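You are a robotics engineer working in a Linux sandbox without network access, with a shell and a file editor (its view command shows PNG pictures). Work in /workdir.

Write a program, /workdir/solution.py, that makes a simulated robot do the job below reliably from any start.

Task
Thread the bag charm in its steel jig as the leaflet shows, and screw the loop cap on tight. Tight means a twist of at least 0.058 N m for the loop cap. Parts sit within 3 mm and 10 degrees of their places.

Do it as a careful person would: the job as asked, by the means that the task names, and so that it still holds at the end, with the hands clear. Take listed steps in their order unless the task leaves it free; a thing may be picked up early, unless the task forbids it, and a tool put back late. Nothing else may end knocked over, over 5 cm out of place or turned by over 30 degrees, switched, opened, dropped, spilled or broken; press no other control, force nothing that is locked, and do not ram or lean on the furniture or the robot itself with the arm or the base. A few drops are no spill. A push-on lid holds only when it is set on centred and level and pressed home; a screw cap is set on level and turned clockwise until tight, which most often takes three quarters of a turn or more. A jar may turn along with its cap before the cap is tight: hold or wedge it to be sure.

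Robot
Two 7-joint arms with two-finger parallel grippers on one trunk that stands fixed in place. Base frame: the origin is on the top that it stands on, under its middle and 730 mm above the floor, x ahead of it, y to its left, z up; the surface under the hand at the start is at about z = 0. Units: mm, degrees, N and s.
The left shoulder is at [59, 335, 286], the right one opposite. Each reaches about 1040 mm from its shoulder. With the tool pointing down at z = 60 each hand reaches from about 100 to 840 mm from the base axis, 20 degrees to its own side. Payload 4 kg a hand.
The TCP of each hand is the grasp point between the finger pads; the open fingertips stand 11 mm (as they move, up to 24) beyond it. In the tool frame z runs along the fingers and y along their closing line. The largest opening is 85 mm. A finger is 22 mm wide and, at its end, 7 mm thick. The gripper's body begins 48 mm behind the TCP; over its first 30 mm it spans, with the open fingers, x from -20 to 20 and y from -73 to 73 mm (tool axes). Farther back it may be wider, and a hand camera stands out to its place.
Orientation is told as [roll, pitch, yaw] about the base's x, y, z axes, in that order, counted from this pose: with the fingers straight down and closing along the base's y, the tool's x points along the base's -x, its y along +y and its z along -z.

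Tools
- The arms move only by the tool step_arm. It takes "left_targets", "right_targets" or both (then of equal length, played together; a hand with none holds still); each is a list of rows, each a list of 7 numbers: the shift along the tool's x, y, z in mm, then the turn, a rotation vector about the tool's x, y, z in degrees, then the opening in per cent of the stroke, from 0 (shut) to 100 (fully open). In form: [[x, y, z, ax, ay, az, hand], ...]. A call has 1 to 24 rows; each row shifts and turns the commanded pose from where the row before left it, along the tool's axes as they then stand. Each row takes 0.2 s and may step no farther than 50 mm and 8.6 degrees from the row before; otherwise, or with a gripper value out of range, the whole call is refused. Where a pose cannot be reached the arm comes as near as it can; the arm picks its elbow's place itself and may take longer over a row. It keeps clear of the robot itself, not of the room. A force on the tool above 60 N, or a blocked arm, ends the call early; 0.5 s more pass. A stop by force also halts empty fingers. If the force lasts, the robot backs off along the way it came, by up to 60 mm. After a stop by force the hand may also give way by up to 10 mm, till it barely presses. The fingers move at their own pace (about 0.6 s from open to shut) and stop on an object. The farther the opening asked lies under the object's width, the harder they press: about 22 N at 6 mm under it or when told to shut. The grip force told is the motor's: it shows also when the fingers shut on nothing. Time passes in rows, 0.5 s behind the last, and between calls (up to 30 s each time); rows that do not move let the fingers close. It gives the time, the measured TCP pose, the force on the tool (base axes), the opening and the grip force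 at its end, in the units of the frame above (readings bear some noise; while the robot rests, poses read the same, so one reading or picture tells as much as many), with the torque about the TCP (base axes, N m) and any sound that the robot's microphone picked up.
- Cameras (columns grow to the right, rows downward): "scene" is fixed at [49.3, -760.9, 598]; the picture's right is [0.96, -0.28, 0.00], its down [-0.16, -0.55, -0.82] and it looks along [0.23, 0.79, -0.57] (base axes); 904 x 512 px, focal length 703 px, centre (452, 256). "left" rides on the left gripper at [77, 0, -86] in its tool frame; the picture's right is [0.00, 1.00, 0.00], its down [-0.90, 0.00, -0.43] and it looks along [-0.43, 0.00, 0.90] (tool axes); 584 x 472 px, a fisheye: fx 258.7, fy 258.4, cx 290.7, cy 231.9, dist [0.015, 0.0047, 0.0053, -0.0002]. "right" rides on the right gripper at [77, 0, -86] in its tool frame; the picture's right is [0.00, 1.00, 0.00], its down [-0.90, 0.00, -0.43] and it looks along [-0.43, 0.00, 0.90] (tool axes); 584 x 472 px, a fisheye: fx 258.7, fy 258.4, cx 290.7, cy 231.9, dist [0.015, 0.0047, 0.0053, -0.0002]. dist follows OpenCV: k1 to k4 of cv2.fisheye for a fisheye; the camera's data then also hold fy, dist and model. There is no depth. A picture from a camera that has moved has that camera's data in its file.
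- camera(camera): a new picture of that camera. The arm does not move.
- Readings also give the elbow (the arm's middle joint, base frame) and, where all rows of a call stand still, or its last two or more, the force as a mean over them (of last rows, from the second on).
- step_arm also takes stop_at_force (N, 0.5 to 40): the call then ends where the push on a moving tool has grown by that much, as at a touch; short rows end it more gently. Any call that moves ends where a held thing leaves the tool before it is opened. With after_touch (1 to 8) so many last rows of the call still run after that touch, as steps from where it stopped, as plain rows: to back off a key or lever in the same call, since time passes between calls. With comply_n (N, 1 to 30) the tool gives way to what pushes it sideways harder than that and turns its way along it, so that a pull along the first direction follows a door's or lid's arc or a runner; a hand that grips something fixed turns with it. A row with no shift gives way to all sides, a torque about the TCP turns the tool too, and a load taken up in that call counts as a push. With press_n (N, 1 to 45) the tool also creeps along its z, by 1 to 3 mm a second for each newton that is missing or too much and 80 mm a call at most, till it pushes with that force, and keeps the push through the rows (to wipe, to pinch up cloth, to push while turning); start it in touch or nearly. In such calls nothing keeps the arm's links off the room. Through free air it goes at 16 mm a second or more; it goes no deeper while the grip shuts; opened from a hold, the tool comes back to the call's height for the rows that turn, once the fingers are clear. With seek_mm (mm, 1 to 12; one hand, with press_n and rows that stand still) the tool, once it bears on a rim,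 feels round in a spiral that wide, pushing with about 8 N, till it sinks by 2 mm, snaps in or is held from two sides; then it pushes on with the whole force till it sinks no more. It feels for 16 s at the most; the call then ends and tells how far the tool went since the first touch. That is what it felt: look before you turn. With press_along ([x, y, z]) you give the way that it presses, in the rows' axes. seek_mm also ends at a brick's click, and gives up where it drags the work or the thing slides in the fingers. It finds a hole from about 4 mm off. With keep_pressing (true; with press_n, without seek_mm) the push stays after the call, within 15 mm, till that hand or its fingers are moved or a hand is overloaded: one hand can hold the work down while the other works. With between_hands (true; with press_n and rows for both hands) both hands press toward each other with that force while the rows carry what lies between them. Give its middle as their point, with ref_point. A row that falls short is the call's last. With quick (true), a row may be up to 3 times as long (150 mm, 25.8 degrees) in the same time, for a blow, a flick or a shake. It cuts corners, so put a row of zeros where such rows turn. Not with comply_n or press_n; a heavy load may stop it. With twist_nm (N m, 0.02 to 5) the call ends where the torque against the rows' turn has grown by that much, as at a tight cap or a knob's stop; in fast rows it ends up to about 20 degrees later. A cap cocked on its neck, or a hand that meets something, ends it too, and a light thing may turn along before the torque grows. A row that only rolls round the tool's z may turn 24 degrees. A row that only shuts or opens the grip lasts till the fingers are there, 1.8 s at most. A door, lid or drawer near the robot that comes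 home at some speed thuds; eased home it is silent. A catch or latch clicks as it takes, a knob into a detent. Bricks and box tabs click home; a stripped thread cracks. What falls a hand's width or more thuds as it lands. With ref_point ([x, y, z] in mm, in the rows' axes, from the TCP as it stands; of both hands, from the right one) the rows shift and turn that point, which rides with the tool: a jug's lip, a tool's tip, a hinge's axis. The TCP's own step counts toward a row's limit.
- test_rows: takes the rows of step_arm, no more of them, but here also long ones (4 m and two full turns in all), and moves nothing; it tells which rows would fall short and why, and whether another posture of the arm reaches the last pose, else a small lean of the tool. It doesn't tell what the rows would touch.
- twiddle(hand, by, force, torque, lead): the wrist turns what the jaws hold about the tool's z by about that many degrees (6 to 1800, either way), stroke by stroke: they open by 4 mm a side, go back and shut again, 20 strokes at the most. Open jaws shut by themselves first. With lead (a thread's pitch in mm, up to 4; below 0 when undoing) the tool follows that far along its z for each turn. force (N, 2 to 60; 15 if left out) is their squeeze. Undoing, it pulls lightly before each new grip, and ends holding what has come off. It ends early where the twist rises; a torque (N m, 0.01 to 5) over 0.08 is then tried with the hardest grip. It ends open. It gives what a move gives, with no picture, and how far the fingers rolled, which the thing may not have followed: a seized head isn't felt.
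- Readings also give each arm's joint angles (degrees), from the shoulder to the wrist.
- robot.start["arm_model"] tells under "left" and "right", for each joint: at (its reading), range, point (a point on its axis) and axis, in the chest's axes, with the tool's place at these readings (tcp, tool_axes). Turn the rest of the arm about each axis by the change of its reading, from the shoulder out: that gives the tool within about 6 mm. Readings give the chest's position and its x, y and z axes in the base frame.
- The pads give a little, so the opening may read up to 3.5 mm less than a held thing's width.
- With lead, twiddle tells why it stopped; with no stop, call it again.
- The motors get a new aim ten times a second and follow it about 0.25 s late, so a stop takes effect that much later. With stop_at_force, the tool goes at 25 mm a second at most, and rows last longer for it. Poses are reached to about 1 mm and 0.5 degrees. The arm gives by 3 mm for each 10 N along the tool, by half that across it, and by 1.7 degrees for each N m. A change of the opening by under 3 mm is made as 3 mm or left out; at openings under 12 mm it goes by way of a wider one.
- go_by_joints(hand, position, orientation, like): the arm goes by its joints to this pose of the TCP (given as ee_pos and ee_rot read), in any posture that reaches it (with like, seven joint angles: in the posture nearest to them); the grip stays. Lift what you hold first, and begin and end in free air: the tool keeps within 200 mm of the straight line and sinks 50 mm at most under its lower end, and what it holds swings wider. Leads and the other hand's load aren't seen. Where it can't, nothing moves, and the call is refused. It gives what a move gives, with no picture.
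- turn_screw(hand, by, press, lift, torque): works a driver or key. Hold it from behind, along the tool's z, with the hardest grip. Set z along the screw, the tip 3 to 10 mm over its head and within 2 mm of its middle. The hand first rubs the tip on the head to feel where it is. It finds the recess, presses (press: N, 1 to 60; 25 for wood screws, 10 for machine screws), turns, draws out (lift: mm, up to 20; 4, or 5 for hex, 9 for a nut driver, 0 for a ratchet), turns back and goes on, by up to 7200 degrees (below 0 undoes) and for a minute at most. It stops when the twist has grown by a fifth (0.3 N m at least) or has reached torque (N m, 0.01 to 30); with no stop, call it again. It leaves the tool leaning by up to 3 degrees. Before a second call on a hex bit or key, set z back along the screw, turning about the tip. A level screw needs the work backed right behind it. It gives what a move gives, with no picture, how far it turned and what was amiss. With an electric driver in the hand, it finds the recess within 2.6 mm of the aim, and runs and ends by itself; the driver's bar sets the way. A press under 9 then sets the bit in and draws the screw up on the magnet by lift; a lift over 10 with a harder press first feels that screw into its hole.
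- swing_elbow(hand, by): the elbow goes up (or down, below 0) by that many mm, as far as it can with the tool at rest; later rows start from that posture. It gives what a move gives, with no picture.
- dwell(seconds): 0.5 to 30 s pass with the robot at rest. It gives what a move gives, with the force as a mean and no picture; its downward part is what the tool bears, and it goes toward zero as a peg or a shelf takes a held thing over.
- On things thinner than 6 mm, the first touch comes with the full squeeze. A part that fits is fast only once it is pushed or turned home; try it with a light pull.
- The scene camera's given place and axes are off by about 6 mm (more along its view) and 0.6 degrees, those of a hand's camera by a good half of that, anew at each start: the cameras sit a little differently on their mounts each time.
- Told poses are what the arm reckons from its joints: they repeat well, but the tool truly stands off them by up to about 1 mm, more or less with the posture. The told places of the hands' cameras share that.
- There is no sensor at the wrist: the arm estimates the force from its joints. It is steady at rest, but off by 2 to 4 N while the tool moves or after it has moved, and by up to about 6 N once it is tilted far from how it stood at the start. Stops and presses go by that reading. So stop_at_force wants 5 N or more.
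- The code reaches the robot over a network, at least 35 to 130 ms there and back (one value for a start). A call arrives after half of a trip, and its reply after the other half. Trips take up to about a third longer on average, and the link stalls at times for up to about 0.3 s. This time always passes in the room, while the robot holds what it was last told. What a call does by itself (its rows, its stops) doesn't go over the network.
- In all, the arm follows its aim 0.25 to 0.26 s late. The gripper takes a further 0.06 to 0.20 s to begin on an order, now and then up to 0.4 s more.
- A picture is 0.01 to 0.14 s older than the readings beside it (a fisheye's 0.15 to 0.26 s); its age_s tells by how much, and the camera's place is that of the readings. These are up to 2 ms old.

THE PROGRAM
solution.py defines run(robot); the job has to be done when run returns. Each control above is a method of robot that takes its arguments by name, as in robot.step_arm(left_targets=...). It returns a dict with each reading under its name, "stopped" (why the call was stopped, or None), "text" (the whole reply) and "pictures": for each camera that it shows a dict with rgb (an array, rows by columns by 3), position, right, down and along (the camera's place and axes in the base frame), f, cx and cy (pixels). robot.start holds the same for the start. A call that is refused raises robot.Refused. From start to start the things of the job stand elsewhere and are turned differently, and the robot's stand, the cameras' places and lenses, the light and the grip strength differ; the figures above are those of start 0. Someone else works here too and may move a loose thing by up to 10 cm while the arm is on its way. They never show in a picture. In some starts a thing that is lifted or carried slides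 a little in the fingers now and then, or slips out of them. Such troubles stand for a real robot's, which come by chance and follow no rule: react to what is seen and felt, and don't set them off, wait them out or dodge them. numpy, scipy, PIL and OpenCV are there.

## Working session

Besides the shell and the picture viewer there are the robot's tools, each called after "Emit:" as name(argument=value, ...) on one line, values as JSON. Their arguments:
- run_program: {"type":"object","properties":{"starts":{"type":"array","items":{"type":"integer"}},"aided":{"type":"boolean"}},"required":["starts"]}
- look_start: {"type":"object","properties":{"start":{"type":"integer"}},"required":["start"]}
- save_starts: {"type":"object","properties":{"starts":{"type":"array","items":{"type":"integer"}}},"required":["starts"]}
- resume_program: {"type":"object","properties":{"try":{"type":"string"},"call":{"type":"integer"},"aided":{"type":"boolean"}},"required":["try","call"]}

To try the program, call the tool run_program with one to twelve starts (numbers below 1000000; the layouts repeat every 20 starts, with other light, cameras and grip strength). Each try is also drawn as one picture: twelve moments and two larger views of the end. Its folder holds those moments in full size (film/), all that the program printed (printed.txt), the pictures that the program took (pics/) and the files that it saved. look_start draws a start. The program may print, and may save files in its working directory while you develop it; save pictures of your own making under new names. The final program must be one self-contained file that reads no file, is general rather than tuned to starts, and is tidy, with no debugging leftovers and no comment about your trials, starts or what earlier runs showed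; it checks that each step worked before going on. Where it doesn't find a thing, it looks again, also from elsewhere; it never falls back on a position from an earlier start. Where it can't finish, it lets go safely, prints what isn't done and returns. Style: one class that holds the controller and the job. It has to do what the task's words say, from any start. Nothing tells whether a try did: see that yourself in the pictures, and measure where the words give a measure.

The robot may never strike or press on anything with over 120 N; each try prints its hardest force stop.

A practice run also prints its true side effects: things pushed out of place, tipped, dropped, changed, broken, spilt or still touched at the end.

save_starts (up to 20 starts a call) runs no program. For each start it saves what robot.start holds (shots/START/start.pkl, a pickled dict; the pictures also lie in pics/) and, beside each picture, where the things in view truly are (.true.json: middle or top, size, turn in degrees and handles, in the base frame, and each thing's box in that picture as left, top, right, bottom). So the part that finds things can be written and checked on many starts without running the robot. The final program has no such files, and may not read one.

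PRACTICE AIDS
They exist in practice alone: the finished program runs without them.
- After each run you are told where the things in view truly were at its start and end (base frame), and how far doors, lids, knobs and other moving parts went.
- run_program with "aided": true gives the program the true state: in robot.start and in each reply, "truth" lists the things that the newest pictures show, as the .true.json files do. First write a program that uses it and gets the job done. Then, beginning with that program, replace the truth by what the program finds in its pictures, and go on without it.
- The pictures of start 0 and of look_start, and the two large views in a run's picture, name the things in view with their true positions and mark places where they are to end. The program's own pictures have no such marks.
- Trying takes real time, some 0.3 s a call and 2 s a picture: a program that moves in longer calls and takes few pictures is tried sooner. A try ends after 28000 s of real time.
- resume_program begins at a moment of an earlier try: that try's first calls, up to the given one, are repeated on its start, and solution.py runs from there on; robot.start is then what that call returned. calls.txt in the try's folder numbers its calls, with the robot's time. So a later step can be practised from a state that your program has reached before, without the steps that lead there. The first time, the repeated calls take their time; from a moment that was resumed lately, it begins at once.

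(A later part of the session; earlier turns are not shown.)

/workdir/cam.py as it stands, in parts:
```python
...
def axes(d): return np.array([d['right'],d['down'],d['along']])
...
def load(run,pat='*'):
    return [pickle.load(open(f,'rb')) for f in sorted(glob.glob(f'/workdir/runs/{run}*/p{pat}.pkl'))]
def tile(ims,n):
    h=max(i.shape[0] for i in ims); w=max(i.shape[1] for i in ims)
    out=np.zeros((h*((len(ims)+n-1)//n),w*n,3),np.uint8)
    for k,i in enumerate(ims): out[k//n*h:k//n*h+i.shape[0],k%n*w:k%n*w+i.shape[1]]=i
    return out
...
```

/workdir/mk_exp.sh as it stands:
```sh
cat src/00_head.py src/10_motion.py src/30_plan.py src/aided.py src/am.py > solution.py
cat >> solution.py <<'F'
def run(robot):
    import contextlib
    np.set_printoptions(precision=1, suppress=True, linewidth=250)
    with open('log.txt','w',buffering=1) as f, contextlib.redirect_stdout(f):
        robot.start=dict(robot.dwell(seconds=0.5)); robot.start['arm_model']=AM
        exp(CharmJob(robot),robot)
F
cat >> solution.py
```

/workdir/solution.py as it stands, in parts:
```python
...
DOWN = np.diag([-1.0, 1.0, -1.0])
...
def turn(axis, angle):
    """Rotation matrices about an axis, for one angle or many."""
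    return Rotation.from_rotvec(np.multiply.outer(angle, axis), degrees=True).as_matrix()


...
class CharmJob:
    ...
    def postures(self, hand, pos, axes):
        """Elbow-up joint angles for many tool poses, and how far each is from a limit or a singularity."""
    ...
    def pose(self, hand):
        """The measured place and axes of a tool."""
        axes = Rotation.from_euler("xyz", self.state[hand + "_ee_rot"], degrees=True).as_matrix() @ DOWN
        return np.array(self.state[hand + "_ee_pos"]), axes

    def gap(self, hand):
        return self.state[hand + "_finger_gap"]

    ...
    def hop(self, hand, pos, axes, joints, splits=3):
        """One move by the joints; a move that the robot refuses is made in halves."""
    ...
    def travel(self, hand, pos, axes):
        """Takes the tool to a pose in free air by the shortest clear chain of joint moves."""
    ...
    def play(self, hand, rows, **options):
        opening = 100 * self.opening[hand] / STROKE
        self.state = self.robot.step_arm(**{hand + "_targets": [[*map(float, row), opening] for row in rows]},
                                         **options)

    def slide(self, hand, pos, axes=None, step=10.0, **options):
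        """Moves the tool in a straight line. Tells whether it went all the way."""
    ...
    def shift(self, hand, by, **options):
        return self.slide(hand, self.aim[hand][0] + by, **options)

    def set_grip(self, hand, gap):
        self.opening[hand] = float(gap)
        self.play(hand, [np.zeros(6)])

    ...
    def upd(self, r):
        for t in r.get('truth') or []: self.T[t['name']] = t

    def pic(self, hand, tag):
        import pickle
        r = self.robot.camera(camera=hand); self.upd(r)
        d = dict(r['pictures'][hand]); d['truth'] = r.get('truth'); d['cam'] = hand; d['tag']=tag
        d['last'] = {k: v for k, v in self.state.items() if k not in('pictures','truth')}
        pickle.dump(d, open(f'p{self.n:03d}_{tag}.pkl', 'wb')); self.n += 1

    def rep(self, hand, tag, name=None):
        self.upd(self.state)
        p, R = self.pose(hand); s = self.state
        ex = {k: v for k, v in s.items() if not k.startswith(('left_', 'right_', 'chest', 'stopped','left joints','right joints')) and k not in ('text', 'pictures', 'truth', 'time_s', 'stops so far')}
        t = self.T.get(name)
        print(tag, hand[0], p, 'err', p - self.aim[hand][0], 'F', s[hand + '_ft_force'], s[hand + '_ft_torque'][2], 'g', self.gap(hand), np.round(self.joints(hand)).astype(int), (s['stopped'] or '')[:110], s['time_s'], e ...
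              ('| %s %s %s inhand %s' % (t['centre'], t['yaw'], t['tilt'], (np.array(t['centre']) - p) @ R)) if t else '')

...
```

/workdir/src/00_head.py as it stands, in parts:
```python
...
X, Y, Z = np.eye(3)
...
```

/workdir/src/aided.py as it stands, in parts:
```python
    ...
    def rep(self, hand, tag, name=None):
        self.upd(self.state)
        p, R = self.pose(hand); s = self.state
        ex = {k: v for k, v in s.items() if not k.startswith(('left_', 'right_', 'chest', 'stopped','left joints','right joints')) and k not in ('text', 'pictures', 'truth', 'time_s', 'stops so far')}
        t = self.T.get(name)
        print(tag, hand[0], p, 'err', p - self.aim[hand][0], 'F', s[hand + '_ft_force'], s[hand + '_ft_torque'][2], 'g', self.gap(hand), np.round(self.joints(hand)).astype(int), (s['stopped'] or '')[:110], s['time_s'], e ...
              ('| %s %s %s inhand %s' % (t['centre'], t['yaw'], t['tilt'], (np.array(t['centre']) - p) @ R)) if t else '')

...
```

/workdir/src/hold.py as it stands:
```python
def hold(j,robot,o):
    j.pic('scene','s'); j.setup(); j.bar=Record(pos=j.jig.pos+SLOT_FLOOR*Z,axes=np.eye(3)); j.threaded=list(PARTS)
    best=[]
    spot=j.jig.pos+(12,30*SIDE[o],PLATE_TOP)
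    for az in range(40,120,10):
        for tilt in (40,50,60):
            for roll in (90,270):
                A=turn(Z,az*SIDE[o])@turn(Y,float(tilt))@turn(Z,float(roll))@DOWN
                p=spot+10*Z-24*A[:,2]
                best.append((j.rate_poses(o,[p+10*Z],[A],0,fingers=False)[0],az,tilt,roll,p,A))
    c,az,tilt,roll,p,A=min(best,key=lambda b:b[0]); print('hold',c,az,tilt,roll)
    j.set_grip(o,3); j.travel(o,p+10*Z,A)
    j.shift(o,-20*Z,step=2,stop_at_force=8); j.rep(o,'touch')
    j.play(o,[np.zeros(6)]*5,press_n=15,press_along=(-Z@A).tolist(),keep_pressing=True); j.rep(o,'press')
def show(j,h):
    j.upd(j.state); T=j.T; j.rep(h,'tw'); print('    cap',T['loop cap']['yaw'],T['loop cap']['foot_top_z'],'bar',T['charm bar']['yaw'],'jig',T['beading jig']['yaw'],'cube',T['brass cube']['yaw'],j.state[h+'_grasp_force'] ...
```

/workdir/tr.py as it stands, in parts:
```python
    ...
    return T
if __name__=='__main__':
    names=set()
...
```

```bash
cd /workdir; cat runs/011_start1/log.txt | cut -c1-420
```

```text
hold 0.052864812662599694 50 50 270
touch r [259.9 -53.   42.2] err [ 0.1  0.1 -0. ] F [-0.6, 1.8, 3.6] 0.11 g 2.4 [ 15  51   0 122 -60  54  82] stopped in row 10 (right hand): the force on the tool changed by as much as was asked; the commanded pose now  820.1  
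press r [261.3 -54.9  39.6] err [ 1.5 -1.8 -2.6] F [0.0, -4.7, 15.1] 0.01 g 3.1 [ 14  51   0 122 -60  54  82]  821.7  
0.07 15
tw l [235.8  -8.2 167.4] err [-0.2  0.3 -0.6] F [1.4, -1.0, -0.6] -0.07 g 22.4 [ 58  20  -5 111   2  50 -74] the twist at the wrist rose to the torque asked for 835.0 {'fingers rolled': 2.0, 'strokes': 2} 
    cap -44.0 [140.0, 166.0] bar -89.0 jig -90.0 cube -89.0 0.0
    ['fingers rolled: 2.0', 'strokes: 2', 'stopped: the twist at the wrist rose to the torque asked for']
0.07 15
tw l [235.5  -8.1 167.3] err [-0.5  0.4 -0.7] F [-1.3, -0.4, -1.3] 0.01 g 22.4 [ 57  20  -8 111   4  50 -65] the twist at the wrist rose to the torque asked for 846.6 {'fingers rolled': 2.0, 'strokes': 2} 
    cap -56.0 [140.0, 166.0] bar -89.0 jig -90.0 cube -89.0 0.0
    ['fingers rolled: 2.0', 'strokes: 2', 'stopped: the twist at the wrist rose to the torque asked for']
0.1 15
tw l [235.5  -8.  167.3] err [-0.5  0.5 -0.7] F [-0.3, -0.3, 0.0] -0.06 g 22.4 [ 55  20 -10 111   5  49 -56] the twist at the wrist rose to the torque asked for 858.3 {'fingers rolled': 2.0, 'strokes': 2} 
    cap -66.0 [140.0, 166.0] bar -89.0 jig -90.0 cube -89.0 0.0
    ['fingers rolled: 2.0', 'strokes: 2', 'stopped: the twist at the wrist rose to the torque asked for']
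0.1 15
tw l [235.3  -7.8 167.3] err [-0.7  0.7 -0.7] F [0.5, -1.4, -0.9] -0.12 g 22.0 [ 53  20 -12 111   6  49 -48] the twist at the wrist rose to the torque asked for 869.6 {'fingers rolled': 2.0, 'strokes': 2} 
    cap -72.0 [140.0, 166.0] bar -90.0 jig -90.0 cube -90.0 0.0
    ['fingers rolled: 2.0', 'strokes: 2', 'stopped: the twist at the wrist rose to the torque asked for']
0.15 30
tw l [235.3  -7.7 167.4] err [-0.7  0.8 -0.6] F [0.1, -2.1, -0.1] -0.11 g 22.0 [ 51  21 -15 111   7  49 -36] the twist at the wrist rose to the torque asked for 881.9 {'fingers rolled': 2.0, 'strokes': 2} 
    cap -78.0 [140.0, 166.0] bar -90.0 jig -90.0 cube -90.0 0.1
    ['fingers rolled: 2.0', 'strokes: 2', 'stopped: the twist at the wrist rose to the torque asked for']
0.2 30
tw l [235.1  -7.6 167.2] err [-0.9  0.9 -0.8] F [-0.5, -0.5, 0.1] -0.02 g 22.4 [ 48  21 -19 111  10  49 -22] the twist at the wrist rose to the torque asked for 893.8 {'fingers rolled': 17.0, 'strokes': 2} 
    cap -87.0 [140.0, 166.0] bar -89.0 jig -90.0 cube -89.0 0.1
    ['fingers rolled: 17.0', 'strokes: 2', 'stopped: the twist at the wrist rose to the torque asked for']
0.3 60
tw l [234.5  -7.2 166.6] err [-1.5  1.3 -1.4] F [0.9, 0.1, -0.6] -0.04 g 22.4 [ 22  32 -58 110  33  56 104]  903.8 {'fingers rolled': 150.0, 'strokes': 2} 
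    cap -96.0 [140.0, 166.0] bar -92.0 jig -91.0 cube -93.0 0.1
    ['fingers rolled: 150.0', 'strokes: 2']
0.5 60
tw l [234.5  -7.3 167.4] err [-1.5  1.2 -0.6] F [0.1, 0.5, -2.7] -0.15 g 22.0 [ 18  37 -68 110  40  60 128]  923.5 {'fingers rolled': 150.0, 'strokes': 3} 
    cap -101.0 [140.0, 166.0] bar -93.0 jig -91.0 cube -93.0 0.0
    ['fingers rolled: 150.0', 'strokes: 3']
```

View /workdir/runs/011_start1/film.png

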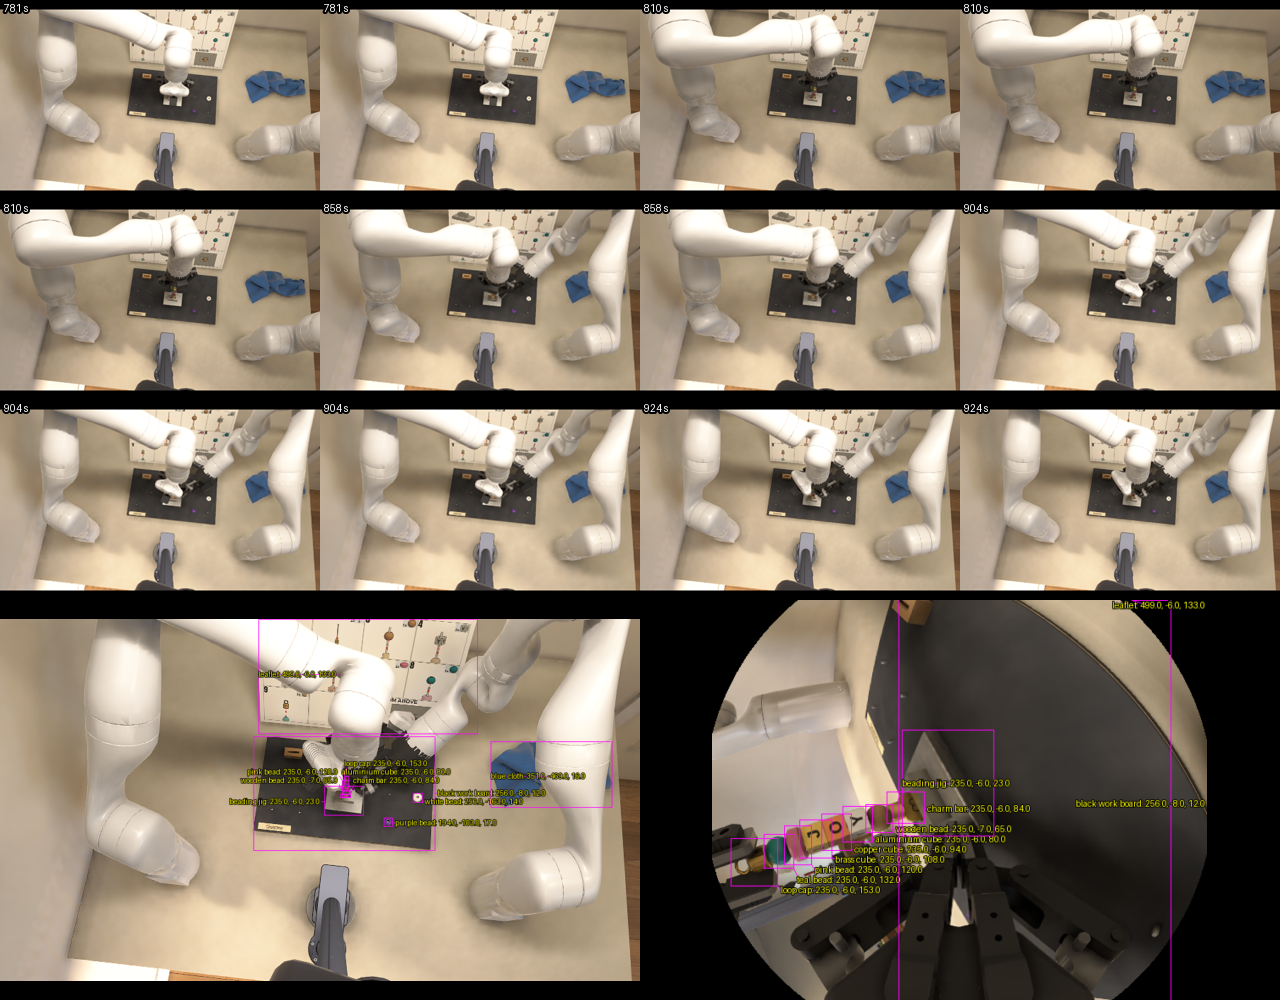

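```bash
cd /workdir && sh mk_exp.sh < src/hold.py; cat >> solution.py <<'E'
def exp(j,robot):
    h='left'; n='loop cap'
    j.set_grip(h,30)
    j.shift(h,40*Z)
    A=turn(Z,200.)@DOWN
    j.travel(h,np.array([236,-8.5,215.]),A); j.pic(h,'cap')
    hold(j,robot,'right'); j.pic('right','hold')
    j.slide(h,np.array([236,-8.5,168.]))
    j.state=robot.twiddle(hand=h,by=-200,force=15,lead=-0.7); j.pic('right','hold'); show(j,h)
    for tq,f in ((0.07,15),(0.1,15),(0.15,30)):
        j.state=robot.twiddle(hand=h,by=40,force=f,lead=0.7,torque=tq); print(tq,f); j.pic('right','hold'); show(j,h)
    j.aim[h]=j.pose(h); j.opening[h]=22
    j.shift(h,40*Z)
    yaw=(j.T[n]['yaw']-100)%180+100
    j.hop(h,np.array([236,-8.5,208.]),turn(Z,yaw)@DOWN,j.postures(h,np.array([236,-8.5,208.]),turn(Z,yaw)@DOWN)[0][0])
    j.slide(h,np.array([236,-8.5,179.5])); j.set_grip(h,0); j.rep(h,'loop'); j.pic('right','hold')
    for k in range(26):
        j.play(h,[[0,0,0,0,0,4]]*2); s=j.state; j.upd(s)
        a=[robot.dwell(seconds=0.5)[h+'_ft_torque'][2] for _ in range(3)]
        g=j.gap(h)
        j.set_grip(h,14)
        b=[robot.dwell(seconds=0.5)[h+'_ft_torque'][2] for _ in range(3)]; z=np.mean(b)
        j.upd(j.state)
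        print(k*8+8,s[h+'_ee_rot'][2],'tq',np.round([100*(v-z) for v in [s[h+'_ft_torque'][2]]+a]),b,'gap',g,'cap',j.T[n]['yaw'],j.T[n]['foot_top_z'],j.T['charm bar']['yaw'],j.T['beading jig']['yaw'],s.get('heard'),s['stopped'])
        j.set_grip(h,0)
    j.pic('right','hold')
E
```

```text
(no output)
```

Emit:
resume_program(try="008_start1", call=295, aided=true)

```text
start 1: the program ran to its end; ended at 1143 s after 261 calls; force stops 0; side effects: charm jig is still touched; charm loop is still touched; picture: runs/012_start1/film.png
truly, at the start (base frame, mm): charm bar middle [328.0, 116.0, 72.0], turned -90.0 degrees; wooden bead middle [92.0, 93.0, 8.0], turned -48.0 degrees; aluminium cube middle [186.0, 226.0, 7.0], turned 134.0 degrees; copper cube middle [266.0, 168.0, 16.0], turned -124.0 degrees; brass cube middle [92.0, -27.0, 7.0], turned 78.0 degrees; pink bead middle [56.0, -226.0, 5.0], turned 33.0 degrees; teal bead middle [45.0, 117.0, 8.0], turned -112.0 degrees; loop cap middle [292.0, 69.0, 16.0], turned -68.0 degrees; leaflet middle [499.0, -6.0, 133.0], turned -90.0 degrees; beading jig middle [236.0, -9.0, 23.0], turned -90.0 degrees; black work board middle [256.0, -9.0, 12.0], turned -90.0 degrees; purple bead middle [194.0, -104.0, 17.0], turned -90.0 degrees; white bead middle [256.0, -164.0, 14.0], turned -90.0 degrees
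truly, at the end (base frame, mm): charm bar middle [244.0, -4.0, 84.0], turned -104.0 degrees; wooden bead middle [243.0, -4.0, 65.0], turned -19.0 degrees; aluminium cube middle [244.0, -3.0, 80.0], turned -16.0 degrees; copper cube middle [244.0, -4.0, 94.0], turned -16.0 degrees; brass cube middle [244.0, -4.0, 108.0], turned -106.0 degrees; pink bead middle [244.0, -4.0, 120.0], turned -166.0 degrees; teal bead middle [245.0, -5.0, 132.0], turned -172.0 degrees; loop cap middle [245.0, -5.0, 153.0], turned -154.0 degrees; beading jig middle [243.0, -2.0, 23.0], turned -103.0 degrees; black work board middle [256.0, -8.0, 12.0], turned -90.0 degrees; purple bead middle [194.0, -103.0, 17.0], turned -90.0 degrees; white bead middle [256.0, -163.0, 14.0], turned -90.0 degrees; leaflet middle [499.0, -6.0, 133.0], turned -90.0 degrees; blue cloth middle [351.0, -469.0, 16.0], its own corners [[398.0, -569.0, 5.0], [346.0, -472.0, 1.0], [260.0, -358.0, 1.0], [418.0, -488.0, 1.0]], 26% lying open
```

```bash
cd /workdir && cat runs/012_start1/log.txt | cut -c1-260
```

```text
hold 0.052864812662599694 50 50 270
touch r [260.2 -53.   42.2] err [ 0.4  0.1 -0. ] F [-1.2, -0.1, 4.6] 0.2 g 2.4 [ 15  51   0 122 -60  54  82] stopped in row 9 (right hand): the force on the tool changed by as much as was asked; the commanded pose now l 820.0  
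press r [261.4 -54.5  39.7] err [ 1.6 -1.4 -2.5] F [1.2, -5.9, 15.6] 0.03 g 2.8 [ 14  51   0 122 -60  53  82]  821.6  
tw l [235.6  -8.5 168.4] err [-0.4  0.   0.4] F [0.6, 0.3, -0.2] -0.06 g 22.0 [ 83  21  27 111 -12  51 -90]  849.7 {'fingers rolled': -200.0, 'strokes': 3} 
    cap 168.0 [140.0, 167.0] bar -89.0 jig -90.0 cube -89.0 0.0
    ['fingers rolled: -200.0', 'strokes: 3']
0.07 15
tw l [235.3  -8.4 168.4] err [-0.7  0.1  0.4] F [-0.6, 0.9, -0.7] -0.22 g 22.0 [ 72  20  12 111  -5  50 -58]  855.7 {'fingers rolled': 40.0, 'strokes': 1} 
    cap 128.0 [140.0, 167.0] bar -92.0 jig -90.0 cube -92.0 0.0
    ['fingers rolled: 40.0', 'strokes: 1']
0.1 15
tw l [235.6  -8.1 168.3] err [-0.4  0.4  0.3] F [1.2, -1.8, -0.7] -0.01 g 22.0 [ 61  20  -2 110   1  50 -24]  861.6 {'fingers rolled': 40.0, 'strokes': 1} 
    cap 88.0 [140.0, 167.0] bar -91.0 jig -90.0 cube -92.0 0.1
    ['fingers rolled: 40.0', 'strokes: 1']
0.15 30
tw l [235.   -7.7 168.1] err [-1.   0.8  0.1] F [0.4, -0.8, -2.3] -0.05 g 22.0 [ 51  21 -15 110   7  50  10]  867.6 {'fingers rolled': 40.0, 'strokes': 1} 
    cap 49.0 [140.0, 166.0] bar -92.0 jig -90.0 cube -92.0 0.0
    ['fingers rolled: 40.0', 'strokes: 1']
loop l [235.9  -8.1 179.2] err [-0.1  0.4 -0.3] F [-0.2, -1.0, -0.1] -0.13 g 3.8 [  63   19    0  110    0   52 -111]  878.5  
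8 -138.9 tq [-1. -2.  0. -2.] [-0.03, -0.03, -0.01] gap 3.8 cap 41.0 [140.0, 166.0] -92.0 -90.0 None None
16 -146.9 tq [1. 0. 1. 1.] [-0.19, -0.17, -0.18] gap 3.8 cap 33.0 [140.0, 166.0] -91.0 -91.0 None None
24 -154.7 tq [3. 1. 5. 2.] [-0.04, -0.06, -0.04] gap 3.8 cap 25.0 [139.0, 166.0] -91.0 -91.0 None None
32 -163.1 tq [9. 8. 6. 7.] [-0.1, -0.08, -0.1] gap 3.8 cap 17.0 [139.0, 166.0] -91.0 -91.0 None None
40 -170.8 tq [3. 1. 1. 3.] [-0.04, -0.05, -0.07] gap 3.8 cap 9.0 [139.0, 166.0] -91.0 -91.0 None None
48 -178.8 tq [-5. -6. -6. -7.] [0.08, 0.06, 0.09] gap 3.8 cap 1.0 [139.0, 166.0] -91.0 -91.0 None None
56 172.9 tq [2. 2. 2. 4.] [-0.06, -0.09, -0.07] gap 3.8 cap -7.0 [139.0, 166.0] -91.0 -91.0 None None
64 165.2 tq [27. 29. 26. 27.] [-0.2, -0.21, -0.2] gap 3.8 cap -14.0 [139.0, 166.0] -91.0 -91.0 None None
72 157.2 tq [9. 1. 2. 3.] [-0.25, -0.23, -0.23] gap 3.8 cap -22.0 [139.0, 166.0] -91.0 -91.0 None None
80 149.3 tq [-2.  1. -1. -2.] [-0.07, -0.04, -0.04] gap 3.8 cap -30.0 [139.0, 166.0] -92.0 -91.0 None None
88 141.1 tq [-1. -2. -3. -3.] [-0.02, -0.02, -0.03] gap 3.8 cap -38.0 [140.0, 166.0] -92.0 -91.0 None None
96 133.1 tq [17.  4.  3.  2.] [-0.22, -0.21, -0.21] gap 3.8 cap -46.0 [140.0, 166.0] -92.0 -91.0 None None
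104 125.0 tq [12.  6.  5.  5.] [-0.13, -0.13, -0.14] gap 3.8 cap -54.0 [140.0, 166.0] -93.0 -91.0 None None
112 117.3 tq [11.  8.  4.  6.] [-0.16, -0.14, -0.14] gap 3.8 cap -62.0 [140.0, 166.0] -93.0 -91.0 None None
120 109.3 tq [11.  7.  6.  5.] [-0.18, -0.19, -0.18] gap 3.8 cap -70.0 [140.0, 166.0] -93.0 -91.0 None None
128 101.4 tq [9. 5. 2. 1.] [-0.24, -0.24, -0.22] gap 3.8 cap -78.0 [140.0, 166.0] -93.0 -91.0 None None
136 93.3 tq [15. 11. 11.  7.] [-0.13, -0.14, -0.13] gap 4.5 cap -85.0 [140.0, 166.0] -93.0 -91.0 None None
144 85.5 tq [21. 12. 13.  9.] [-0.23, -0.25, -0.24] gap 4.5 cap -93.0 [140.0, 166.0] -93.0 -92.0 None None
152 77.5 tq [11.  6.  3.  2.] [-0.01, -0.03, -0.02] gap 4.5 cap -101.0 [140.0, 166.0] -93.0 -92.0 None None
160 69.4 tq [28. 21. 20. 17.] [-0.21, -0.22, -0.2] gap 4.5 cap -109.0 [140.0, 166.0] -93.0 -92.0 None None
168 61.5 tq [29. 24. 21. 20.] [-0.1, -0.08, -0.08] gap 4.5 cap -117.0 [140.0, 166.0] -94.0 -93.0 None None
176 53.6 tq [28. 19. 17. 14.] [-0.18, -0.19, -0.19] gap 4.5 cap -124.0 [140.0, 166.0] -95.0 -94.0 None None
184 45.6 tq [32. 24. 21. 18.] [-0.11, -0.1, -0.11] gap 4.5 cap -132.0 [139.0, 166.0] -95.0 -94.0 None None
192 37.9 tq [40. 36. 31. 25.] [-0.08, -0.09, -0.1] gap 4.5 cap -140.0 [140.0, 166.0] -98.0 -97.0 None None
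200 29.6 tq [28. 21. 17. 15.] [-0.09, -0.07, -0.08] gap 4.5 cap -148.0 [140.0, 166.0] -102.0 -100.0 None None
208 21.6 tq [14. 14. 10.  6.] [0.05, 0.06, 0.07] gap 4.9 cap -154.0 [140.0, 166.0] -104.0 -103.0 None None
```

```bash
cd /workdir && sh mk_exp.sh <<'E'
def exp(j,robot):
    h='left'; n='wooden bead'
    p0,A=j.aim[h]; j.rep(h,'start',n); j.pic(h,'s')
    def peck(d):
        j.slide(h,p0+d-11*Z,step=6); q=j.pose(h)[0]-p0
        ok=j.shift(h,-9*Z,step=1,stop_at_force=6); j.upd(j.state); t=j.T[n]; b=j.T['charm bar']
        print(d,'at',q,ok,j.pose(h)[0]-p0,j.state[h+'_ft_force'],t['tilt'],t['foot_top_z'],'bar',b['centre'],b['tilt'],j.T['beading jig']['centre'],j.state['time_s'])
        j.slide(h,p0+d-11*Z,step=6)
    for k in (0,1,2,3,-1,-2,-3): peck(k*X)
    for k in (0,1,2,3,-1,-2,-3): peck(k*Y)
    j.pic(h,'s')
    for d in (3*X,-3*X,3*Y,-3*Y):
        j.slide(h,p0+d-12*Z,step=6)
        j.play(h,[np.zeros(6)]*3,press_n=8,seek_mm=5,press_along=(-Z@A).tolist()); j.upd(j.state); t=j.T[n]; b=j.T['charm bar']
        print('seek',d,j.pose(h)[0]-p0,j.state[h+'_ft_force'],t['tilt'],t['foot_top_z'],'bar',b['centre'],b['tilt'],j.T['beading jig']['centre'],j.state['time_s'],[l for l in j.state['text'].splitlines() if not l.startswith(('left_','right_','chest','time'))])
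        j.aim[h]=(j.pose(h)[0],A)
        j.slide(h,np.array([*j.aim[h][0][:2],p0[2]-10]),step=6)
    j.pic(h,'s')
E
```

```text
(no output)
```

Emit:
resume_program(try="007_start6", call=71, aided=true)

```text
start 6: the program ran to its end; ended at 274 s after 58 calls; force stops 0; side effects: bead wood is still touched; picture: runs/013_start6/film.png
truly, at the start (base frame, mm): charm bar middle [328.0, 166.0, 72.0], turned -90.0 degrees; wooden bead middle [329.0, 34.0, 17.0], turned -129.0 degrees; aluminium cube middle [67.0, -112.0, 7.0], turned -9.0 degrees; copper cube middle [220.0, 305.0, 7.0], turned -71.0 degrees; brass cube middle [78.0, 85.0, 7.0], turned -148.0 degrees; pink bead middle [347.0, 237.0, 10.0], turned -159.0 degrees; teal bead middle [276.0, -59.0, 17.0], turned -151.0 degrees; loop cap middle [324.0, -139.0, 16.0], turned 31.0 degrees; leaflet middle [509.0, 88.0, 133.0], turned -86.0 degrees; white bead middle [256.0, -114.0, 14.0], turned -90.0 degrees; purple bead middle [194.0, -54.0, 17.0], turned -90.0 degrees; beading jig middle [236.0, 41.0, 23.0], turned -90.0 degrees; black work board middle [256.0, 41.0, 12.0], turned -90.0 degrees; blue cloth middle [351.0, -418.0, 16.0], its own corners [[398.0, -519.0, 5.0], [346.0, -422.0, 1.0], [260.0, -308.0, 1.0], [418.0, -438.0, 1.0]], 26% lying open
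truly, at the end (base frame, mm): charm bar middle [232.0, 40.0, 84.0], turned -90.0 degrees; wooden bead middle [237.0, 35.0, 172.0], turned 93.0 degrees; aluminium cube middle [67.0, -112.0, 7.0], turned -9.0 degrees; copper cube middle [220.0, 305.0, 7.0], turned -71.0 degrees; brass cube middle [78.0, 85.0, 7.0], turned -148.0 degrees; pink bead middle [347.0, 237.0, 10.0], turned -157.0 degrees; teal bead middle [276.0, -59.0, 17.0], turned -151.0 degrees; loop cap middle [324.0, -140.0, 16.0], turned 31.0 degrees; beading jig middle [234.0, 41.0, 23.0], turned -90.0 degrees; black work board middle [256.0, 41.0, 12.0], turned -90.0 degrees; purple bead middle [194.0, -54.0, 17.0], turned -90.0 degrees; white bead middle [256.0, -114.0, 14.0], turned -90.0 degrees; leaflet middle [509.0, 88.0, 133.0], turned -86.0 degrees
```

```bash
cd /workdir && cat runs/013_start6/log.txt | cut -c1-460
```

```text
start l [236.   40.3 188. ] err [0. 0. 0.] F [0.1, -0.2, 0.3] -0.09 g 17.5 [ 58  13  -1 116   0  51  31]  147.9 {'arm_model': {'left': {'at': [-12.54, 28.86, -43.8, 85.81, 20.48, 73.5, 146.45], 'range': [[-175.0, 175.0], [-126.0, 126.0], [-175.0, 175.0], [2.0, 145.0], [-175.0, 175.0], [-117.0, 117.0], [-175.0, 175.0]], 'point': [[60.0, 330.0, -128.3], [58.8, 335.2, 0.0], [156.6, 363.5, 184.3], [252.9, 380.2, 370.7], [416.8, 264.6, 313.7], [501.4, 208.4, 28
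[0. 0. 0.] at [ -0.1   0.9 -11.9] False [  0.6   0.3 -17.4] [0.9, -0.9, 2.1] 3 [145.0, 163.0] bar [233.0, 41.0, 84.0] 3 [236.0, 41.0, 23.0] 151.6
[1. 0. 0.] at [  1.3   0.9 -11. ] True [  1.3   0.5 -20.6] [0.4, -0.2, 0.0] 4 [142.0, 160.0] bar [236.0, 41.0, 84.0] 0 [236.0, 41.0, 23.0] 155.9
[2. 0. 0.] at [  1.6   0.4 -11.1] True [  2.5   0.8 -20.3] [0.5, -1.1, -0.7] 4 [142.0, 160.0] bar [237.0, 41.0, 84.0] 1 [236.0, 41.0, 23.0] 160.1
[3. 0. 0.] at [  3.2   0.4 -11. ] False [  3.2   0.2 -16.2] [-0.1, -0.7, -0.8] 6 [146.0, 165.0] bar [236.0, 41.0, 84.0] 0 [236.0, 41.0, 23.0] 164.5
[-1. -0. -0.] at [ -1.1   0.8 -11.1] True [ -0.9   0.8 -19.7] [0.5, -0.2, -1.4] 6 [143.0, 161.0] bar [235.0, 41.0, 84.0] 0 [236.0, 41.0, 23.0] 168.5
[-2. -0. -0.] at [ -2.4   0.5 -10.8] False [ -2.3   0.3 -15.8] [-0.9, -0.5, 0.8] 6 [147.0, 165.0] bar [236.0, 41.0, 84.0] 0 [236.0, 41.0, 23.0] 172.6
[-3. -0. -0.] at [ -2.3   0.7 -10.8] False [ -3.    0.7 -15.6] [-1.1, -0.6, 0.6] 6 [147.0, 165.0] bar [236.0, 41.0, 84.0] 0 [236.0, 41.0, 23.0] 176.7
[0. 0. 0.] at [  0.    1.  -11.4] True [  0.1   0.4 -20.1] [-0.2, 0.2, -0.1] 6 [143.0, 161.0] bar [236.0, 41.0, 84.0] 0 [236.0, 41.0, 23.0] 180.7
[0. 1. 0.] at [ -0.2   2.1 -10.9] True [ -0.2   1.5 -20.5] [0.0, -0.5, 0.4] 6 [142.0, 161.0] bar [236.0, 41.0, 84.0] 0 [236.0, 41.0, 23.0] 185.0
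[0. 2. 0.] at [  0.5   2.7 -11. ] False [  0.4   2.2 -16.5] [0.8, -0.3, 0.0] 7 [146.0, 165.0] bar [236.0, 41.0, 84.0] 0 [236.0, 41.0, 23.0] 189.2
[0. 3. 0.] at [  0.7   3.7 -10.8] False [  0.2   3.6 -16.6] [0.0, -0.7, -0.5] 8 [146.0, 165.0] bar [236.0, 41.0, 84.0] 0 [236.0, 41.0, 23.0] 193.6
[-0. -1. -0.] at [ -0.2  -0.1 -11.1] True [  0.2  -0.5 -19.6] [0.3, -0.6, -0.7] 8 [143.0, 162.0] bar [236.0, 41.0, 84.0] 0 [236.0, 41.0, 23.0] 197.6
[-0. -2. -0.] at [  0.1  -1.5 -11.2] False [ -0.1  -1.6 -16.1] [-0.4, 0.1, 1.2] 8 [146.0, 166.0] bar [236.0, 41.0, 84.0] 0 [236.0, 41.0, 23.0] 201.8
[-0. -3. -0.] at [  0.1  -2.7 -10.7] False [  0.1  -3.2 -16.3] [0.4, -0.7, 0.5] 8 [147.0, 166.0] bar [236.0, 41.0, 84.0] 0 [236.0, 41.0, 23.0] 205.9
seek [3. 0. 0.] [ -5.8  -1.3 -88.8] [5.1, -1.8, 5.0] 2 [78.0, 95.0] bar [231.0, 40.0, 84.0] 3 [234.0, 41.0, 23.0] 229.7 ["left joints allow a turn about the tool's z of: [220.0, -260.0]", 'the left tool went since the first touch: [-8.8, -1.1, 0.1]']
seek [-3. -0. -0.] [ -3.1   0.8 -25.4] [0.1, 0.5, 0.4] 22 [142.0, 165.0] bar [232.0, 40.0, 84.0] 2 [234.0, 41.0, 23.0] 239.4 ["left joints allow a turn about the tool's z of: [230.0, -260.0]", 'the left tool went since the first touch: [-0.7, 1.4, -5.6]', 'stopped in row 3 (left hand): it sank and bears again, or is held from two sides; the commanded pose is now the measured one']
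seek [0. 3. 0.] [ -3.    3.3 -91.6] [0.1, 0.4, 0.8] 59 [76.0, 104.0] bar [231.0, 35.0, 85.0] 7 [234.0, 41.0, 23.0] 254.7 ["left joints allow a turn about the tool's z of: [220.0, -260.0]", 'the left tool went since the first touch: [-3.4, 1.7, -65.9]']
seek [-0. -3. -0.] [ -0.9  -6.  -93. ] [-0.4, -0.3, -0.7] 49 [75.0, 104.0] bar [232.0, 45.0, 85.0] 5 [234.0, 41.0, 23.0] 270.7 ["left joints allow a turn about the tool's z of: [220.0, -260.0]", 'the left tool went since the first touch: [-2.1, -2.2, -67.2]']
```

```bash
cd /workdir && python3 - <<'E'
from cam import *
D=load('007_start3','*survey')[:4]+load('007_start3','*park')
cv2.imwrite('v/a.png',tile([np.asarray(d['rgb'])[...,::-1] for d in D],3))
print({k:v for k,v in D[0].items() if k not in('rgb','truth','last')})
E
```

```text
{'position': array([396.2, 242.7, 305. ]), 'right': array([-0.6062, -0.779 ,  0.1603]), 'down': array([-0.6623,  0.6061,  0.4404]), 'along': array([-0.4402,  0.1608, -0.8834]), 'f': 258.7, 'cx': 290.7, 'cy': 231.9, 'fy': 258.4, 'dist': array([ 0.015 ,  0.0047,  0.0053, -0.0002]), 'model': 'fisheye', 'age_s': 0.179, 'cam': 'left', 'tag': 'survey'}
```

View /workdir/v/a.png

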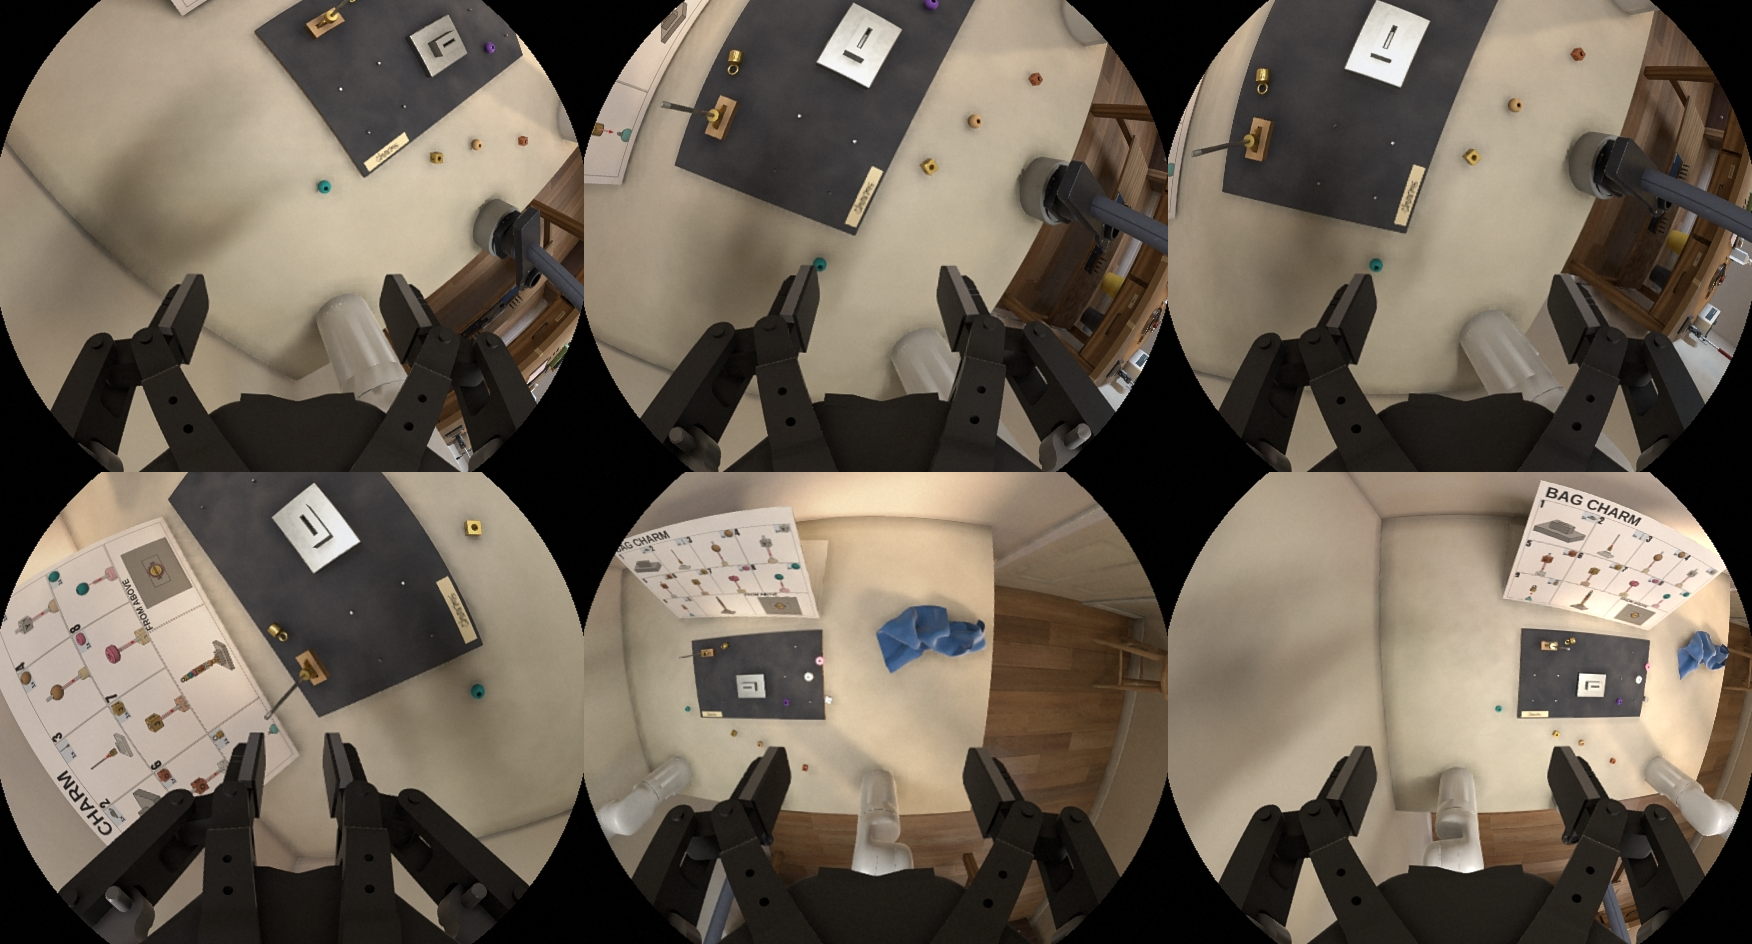

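```bash
cd /workdir && cat > t_cal.py <<'E'
from cam import *
import sys
from scipy.spatial.transform import Rotation
from scipy import ndimage
np.set_printoptions(precision=2,suppress=True,linewidth=200)
def proj(d,c,P):
    Q=((P-d['position'])@axes(d).T-c[:3])@Rotation.from_rotvec(c[3:6],degrees=True).as_matrix()
    r=np.hypot(Q[...,0],Q[...,1])+1e-12; th=np.arctan2(r,Q[...,2]); k=d['dist']
    td=th*(1+(k[0]+c[9]/100)*th**2+(k[1]+c[11]/100)*th**4+k[2]*th**6+k[3]*th**8)*(1+c[6]/100)
    return np.stack([d['cx']+c[7]+d['f']*td*Q[...,0]/r,d['cy']+c[8]+d['fy']*(1+c[10]/100)*td*Q[...,1]/r],-1)
def edges(b,d):
    out=[]
    R=Rotation.from_rotvec([0,0,b[2]],degrees=True).as_matrix()
    H=np.array([110+b[4],190+b[5]])
    for ax in (0,1):
        for s in (1,-1):
            t=np.linspace(-0.96,0.96,(60,36)[ax]); P=np.zeros((len(t),3)); P[:,ax]=s*H[ax]; P[:,1-ax]=t*H[1-ax]*s*(1,-1)[ax]
            P[:,2]=9+b[3]
            P=P@R.T+[b[0],b[1],0]
            side=s*(d['position'][ax]-d['b0'][ax])>(110,190)[ax]+10
            if side: P=P*np.nan
            out.append(np.stack([P[:-1],P[1:]],1))
    return np.concatenate(out)
def run(D,sig):
    b0=[t for d in D for t in d['truth'] if t['name']=='black work board'][0]['centre']
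    for d in D: d['b0']=b0; d['g']=cv2.GaussianBlur(np.asarray(d['rgb'],np.float32).mean(2),(0,0),0.6)
    x=np.zeros(18); x[12:14]=b0[:2]; x0=x.copy()
    for reach in (14,8,4,2.5,2.5):
        J=[];r=[];vi=[]
        for k,d in enumerate(D):
            f=lambda x:proj(d,x[:12],edges(x[12:],d))
            S=f(x); m=S.mean(1); t=S[:,1]-S[:,0]; n=np.stack([-t[:,1],t[:,0]],1); n/=np.linalg.norm(n,axis=1,keepdims=True)
            ok=(np.hypot(m[:,0]-291,m[:,1]-232)<275)&(m[:,1]>reach+3)&(m[:,1]<255)
            o=np.arange(-reach,reach+.01,0.25); pts=(m[ok,None]+o[:,None]*n[ok,None]).astype(np.float32)
            if not ok.any(): continue
            prof=ndimage.map_coordinates(d['g'],[pts[...,1],pts[...,0]],order=1)
            g=ndimage.gaussian_filter1d(prof,2.5,order=1,axis=1); i=g.argmax(1); good=g.max(1)>2
            e=o[i]
            Jd=np.stack([((f(x+0.01*np.eye(18)[q]).mean(1)-m)*n).sum(1)[ok]/0.01 for q in range(18)],1)
            J.append(Jd[good]); r.append(e[good])
        J=np.concatenate(J); r=np.concatenate(r); dx=np.zeros(18)
        for it in range(6):
            e=r-J@dx; w=1/(1+(e/(0.2+reach/(8 if it>1 else 2)))**2)/0.6**2
            dx=np.linalg.solve(J.T*w@J+np.diag(1/sig**2),J.T*w@r+(x0-x)/sig**2)
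        x+=dx
    return x-x0,np.median(abs(e)),len(e)
if __name__=='__main__':
  for s in (1,2,3,4,6,9,10,13,15,16):
    D=load(f'007_start{s}/')
    for h in ('left','right'):
        E=[d for d in D if d['cam']==h and d['tag'].split('_')[0] in('park','survey','look','jig','bar','rod')]
        x,m,n=run(E,np.array([4,4,4,.5,.5,.5,3,5,5,2,1,.01,10,10,3,.01,1,1]))
        print(s,h[0],len(E),n,'%.2f'%m,x[:3],x[3:6],x[6:11],x[12:])
E
python3 t_cal.py
```

```text
Traceback (most recent call last):
  File "/workdir/t_cal.py", line 52, in <module>
    x,m,n=run(E,np.array([4,4,4,.5,.5,.5,3,5,5,2,1,.01,10,10,3,.01,1,1]))
          ~~~^^^^^^^^^^^^^^^^^^^^^^^^^^^^^^^^^^^^^^^^^^^^^^^^^^^^^^^^^^^^
  File "/workdir/t_cal.py", line 25, in run
    b0=[t for d in D for t in d['truth'] if t['name']=='black work board'][0]['centre']
       ~~~~~~~~~~~~~~~~~~~~~~~~~~~~~~~~~~~~~~~~~~~~~~~~~~~~~~~~~~~~~~~~~~~^^^
IndexError: list index out of range
```

```bash
cd /workdir && sed -i "s#/workdir/runs/{run}\*/p#/workdir/runs/{run}/p#" cam.py && sed -i "s#007_start{s}/#007_start{s}#" t_cal.py && time python3 t_cal.py
```

```text
1 l 14 672 0.25 [-4.39 -0.17 12.05] [ 0.11 -0.45  0.15] [-0.12 -2.59 -1.75  0.3  -0.11] [-0.54  1.02 -0.08  0.   -0.61 -1.01]
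1 r 22 1102 0.24 [ 0.35  0.23 -7.84] [ 0.2  -0.24  0.21] [-0.49 -0.42 -0.21  0.47 -0.25] [-0.24  0.29  0.1   0.   -0.16 -0.14]
2 l 13 1104 0.24 [-3.48  2.44 -1.94] [ 0.25 -0.02 -0.1 ] [ 0.07 -0.6  -0.97 -0.12 -0.12] [-0.37  0.46  0.09 -0.   -0.08  0.  ]
2 r 23 796 0.24 [ 1.16  1.18 -4.15] [ 0.22 -0.58 -0.35] [ 0.08 -3.33 -1.82  0.08 -0.1 ] [-0.29  0.15 -0.09 -0.   -0.39 -0.24]
3 l 17 862 0.24 [-1.78 -0.    1.48] [-0.23 -0.27 -0.09] [ 0.04 -1.43  0.86 -0.03  0.1 ] [-0.09 -0.21 -0.09 -0.   -0.26 -0.38]
3 r 19 1106 0.24 [-0.25  0.88  2.64] [ 0.32 -0.18 -0.06] [-0.2   1.28 -0.39 -0.02 -0.15] [-0.43 -0.31  0.03 -0.   -0.29 -0.29]
4 l 17 1032 0.25 [0.13 0.66 2.99] [-0.24 -0.59 -0.04] [-0.3  -3.03  0.21 -0.16 -0.03] [ 0.45 -0.5  -0.16 -0.   -0.32 -0.22]
4 r 19 1295 0.24 [-0.94 -1.85 -1.82] [ 0.05 -0.93 -0.16] [-0.43 -2.67 -1.17  0.04 -0.24] [-0.18 -0.2  -0.06  0.   -0.49 -0.25]
6 l 19 1558 0.25 [ 2.69 -2.16 -1.99] [ 0.06 -0.13  0.34] [-0.31 -1.8  -2.15  0.09 -0.29] [ 0.12  0.15  0.02 -0.   -0.02  0.06]
6 r 17 758 0.24 [-0.89 -0.49  0.63] [-0.42 -0.39  0.08] [-0.38 -1.14  0.61 -0.15  0.14] [-0.2   0.1   0.17  0.   -0.44 -0.47]
9 l 20 837 0.01 [-2.06 -2.84 -3.72] [-0.13  0.19  0.31] [-0.12  0.35 -0.45  0.03  0.02] [-0.27 -0.73 -0.03 -0.   -0.54 -0.54]
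9 r 16 926 0.25 [-2.41  1.4  -7.99] [ 0.11 -0.22 -0.15] [-0.36 -0.33 -0.23  0.09 -0.  ] [-0.46 -0.12  0.11 -0.   -0.26 -0.25]
10 l 16 1214 0.25 [ 4.83  1.28 -4.41] [-0.03 -0.22  0.07] [ 0.11 -0.52 -0.54 -0.06 -0.1 ] [-0.39  0.86  0.17 -0.   -0.14 -0.14]
10 r 20 1052 0.25 [ 6.25 -2.49  5.08] [-0.32 -0.45 -0.1 ] [-0.52 -2.97 -0.59  0.64 -0.01] [-0.62 -0.94 -0.02 -0.   -0.45 -0.09]
13 l 14 744 0.24 [-4.37  0.88 -1.29] [ 0.14 -0.49  0.02] [ 0.97 -2.54  0.76 -0.27  0.05] [ 0.34 -0.15  0.14 -0.   -0.33 -0.04]
13 r 22 1150 0.24 [-1.82  2.37  6.32] [-0.22  0.17 -0.01] [-0.57 -0.21 -0.19  0.04 -0.17] [ 0.27 -0.58  0.05 -0.   -0.22  0.03]
15 l 14 783 0.24 [1.33 2.71 0.08] [ 0.22 -0.32 -0.23] [-0.32 -2.17 -0.8   0.1  -0.14] [ 0.15  0.76 -0.03 -0.   -0.45 -0.21]
15 r 22 1328 0.24 [2.8  2.5  3.63] [ 0.15 -0.09  0.13] [-0.29  0.53 -0.9  -0.01 -0.22] [ 0.23  0.41  0.06 -0.   -0.25 -0.17]
16 l 17 845 0.26 [-1.13  1.17 -1.56] [-0.32  0.68  0.33] [-0.22  0.49  1.41  0.15  0.2 ] [-1.19  1.09  0.05  0.   -0.44 -0.22]
16 r 19 909 0.24 [-0.17  1.83  2.27] [ 0.12 -0.08 -0.01] [ 0.02 -1.27 -1.92  0.07 -0.02] [ 0.33  0.35 -0.03  0.   -0.36 -0.46]
real	0m12.020s
user	0m10.811s
sys	0m0.662s
```

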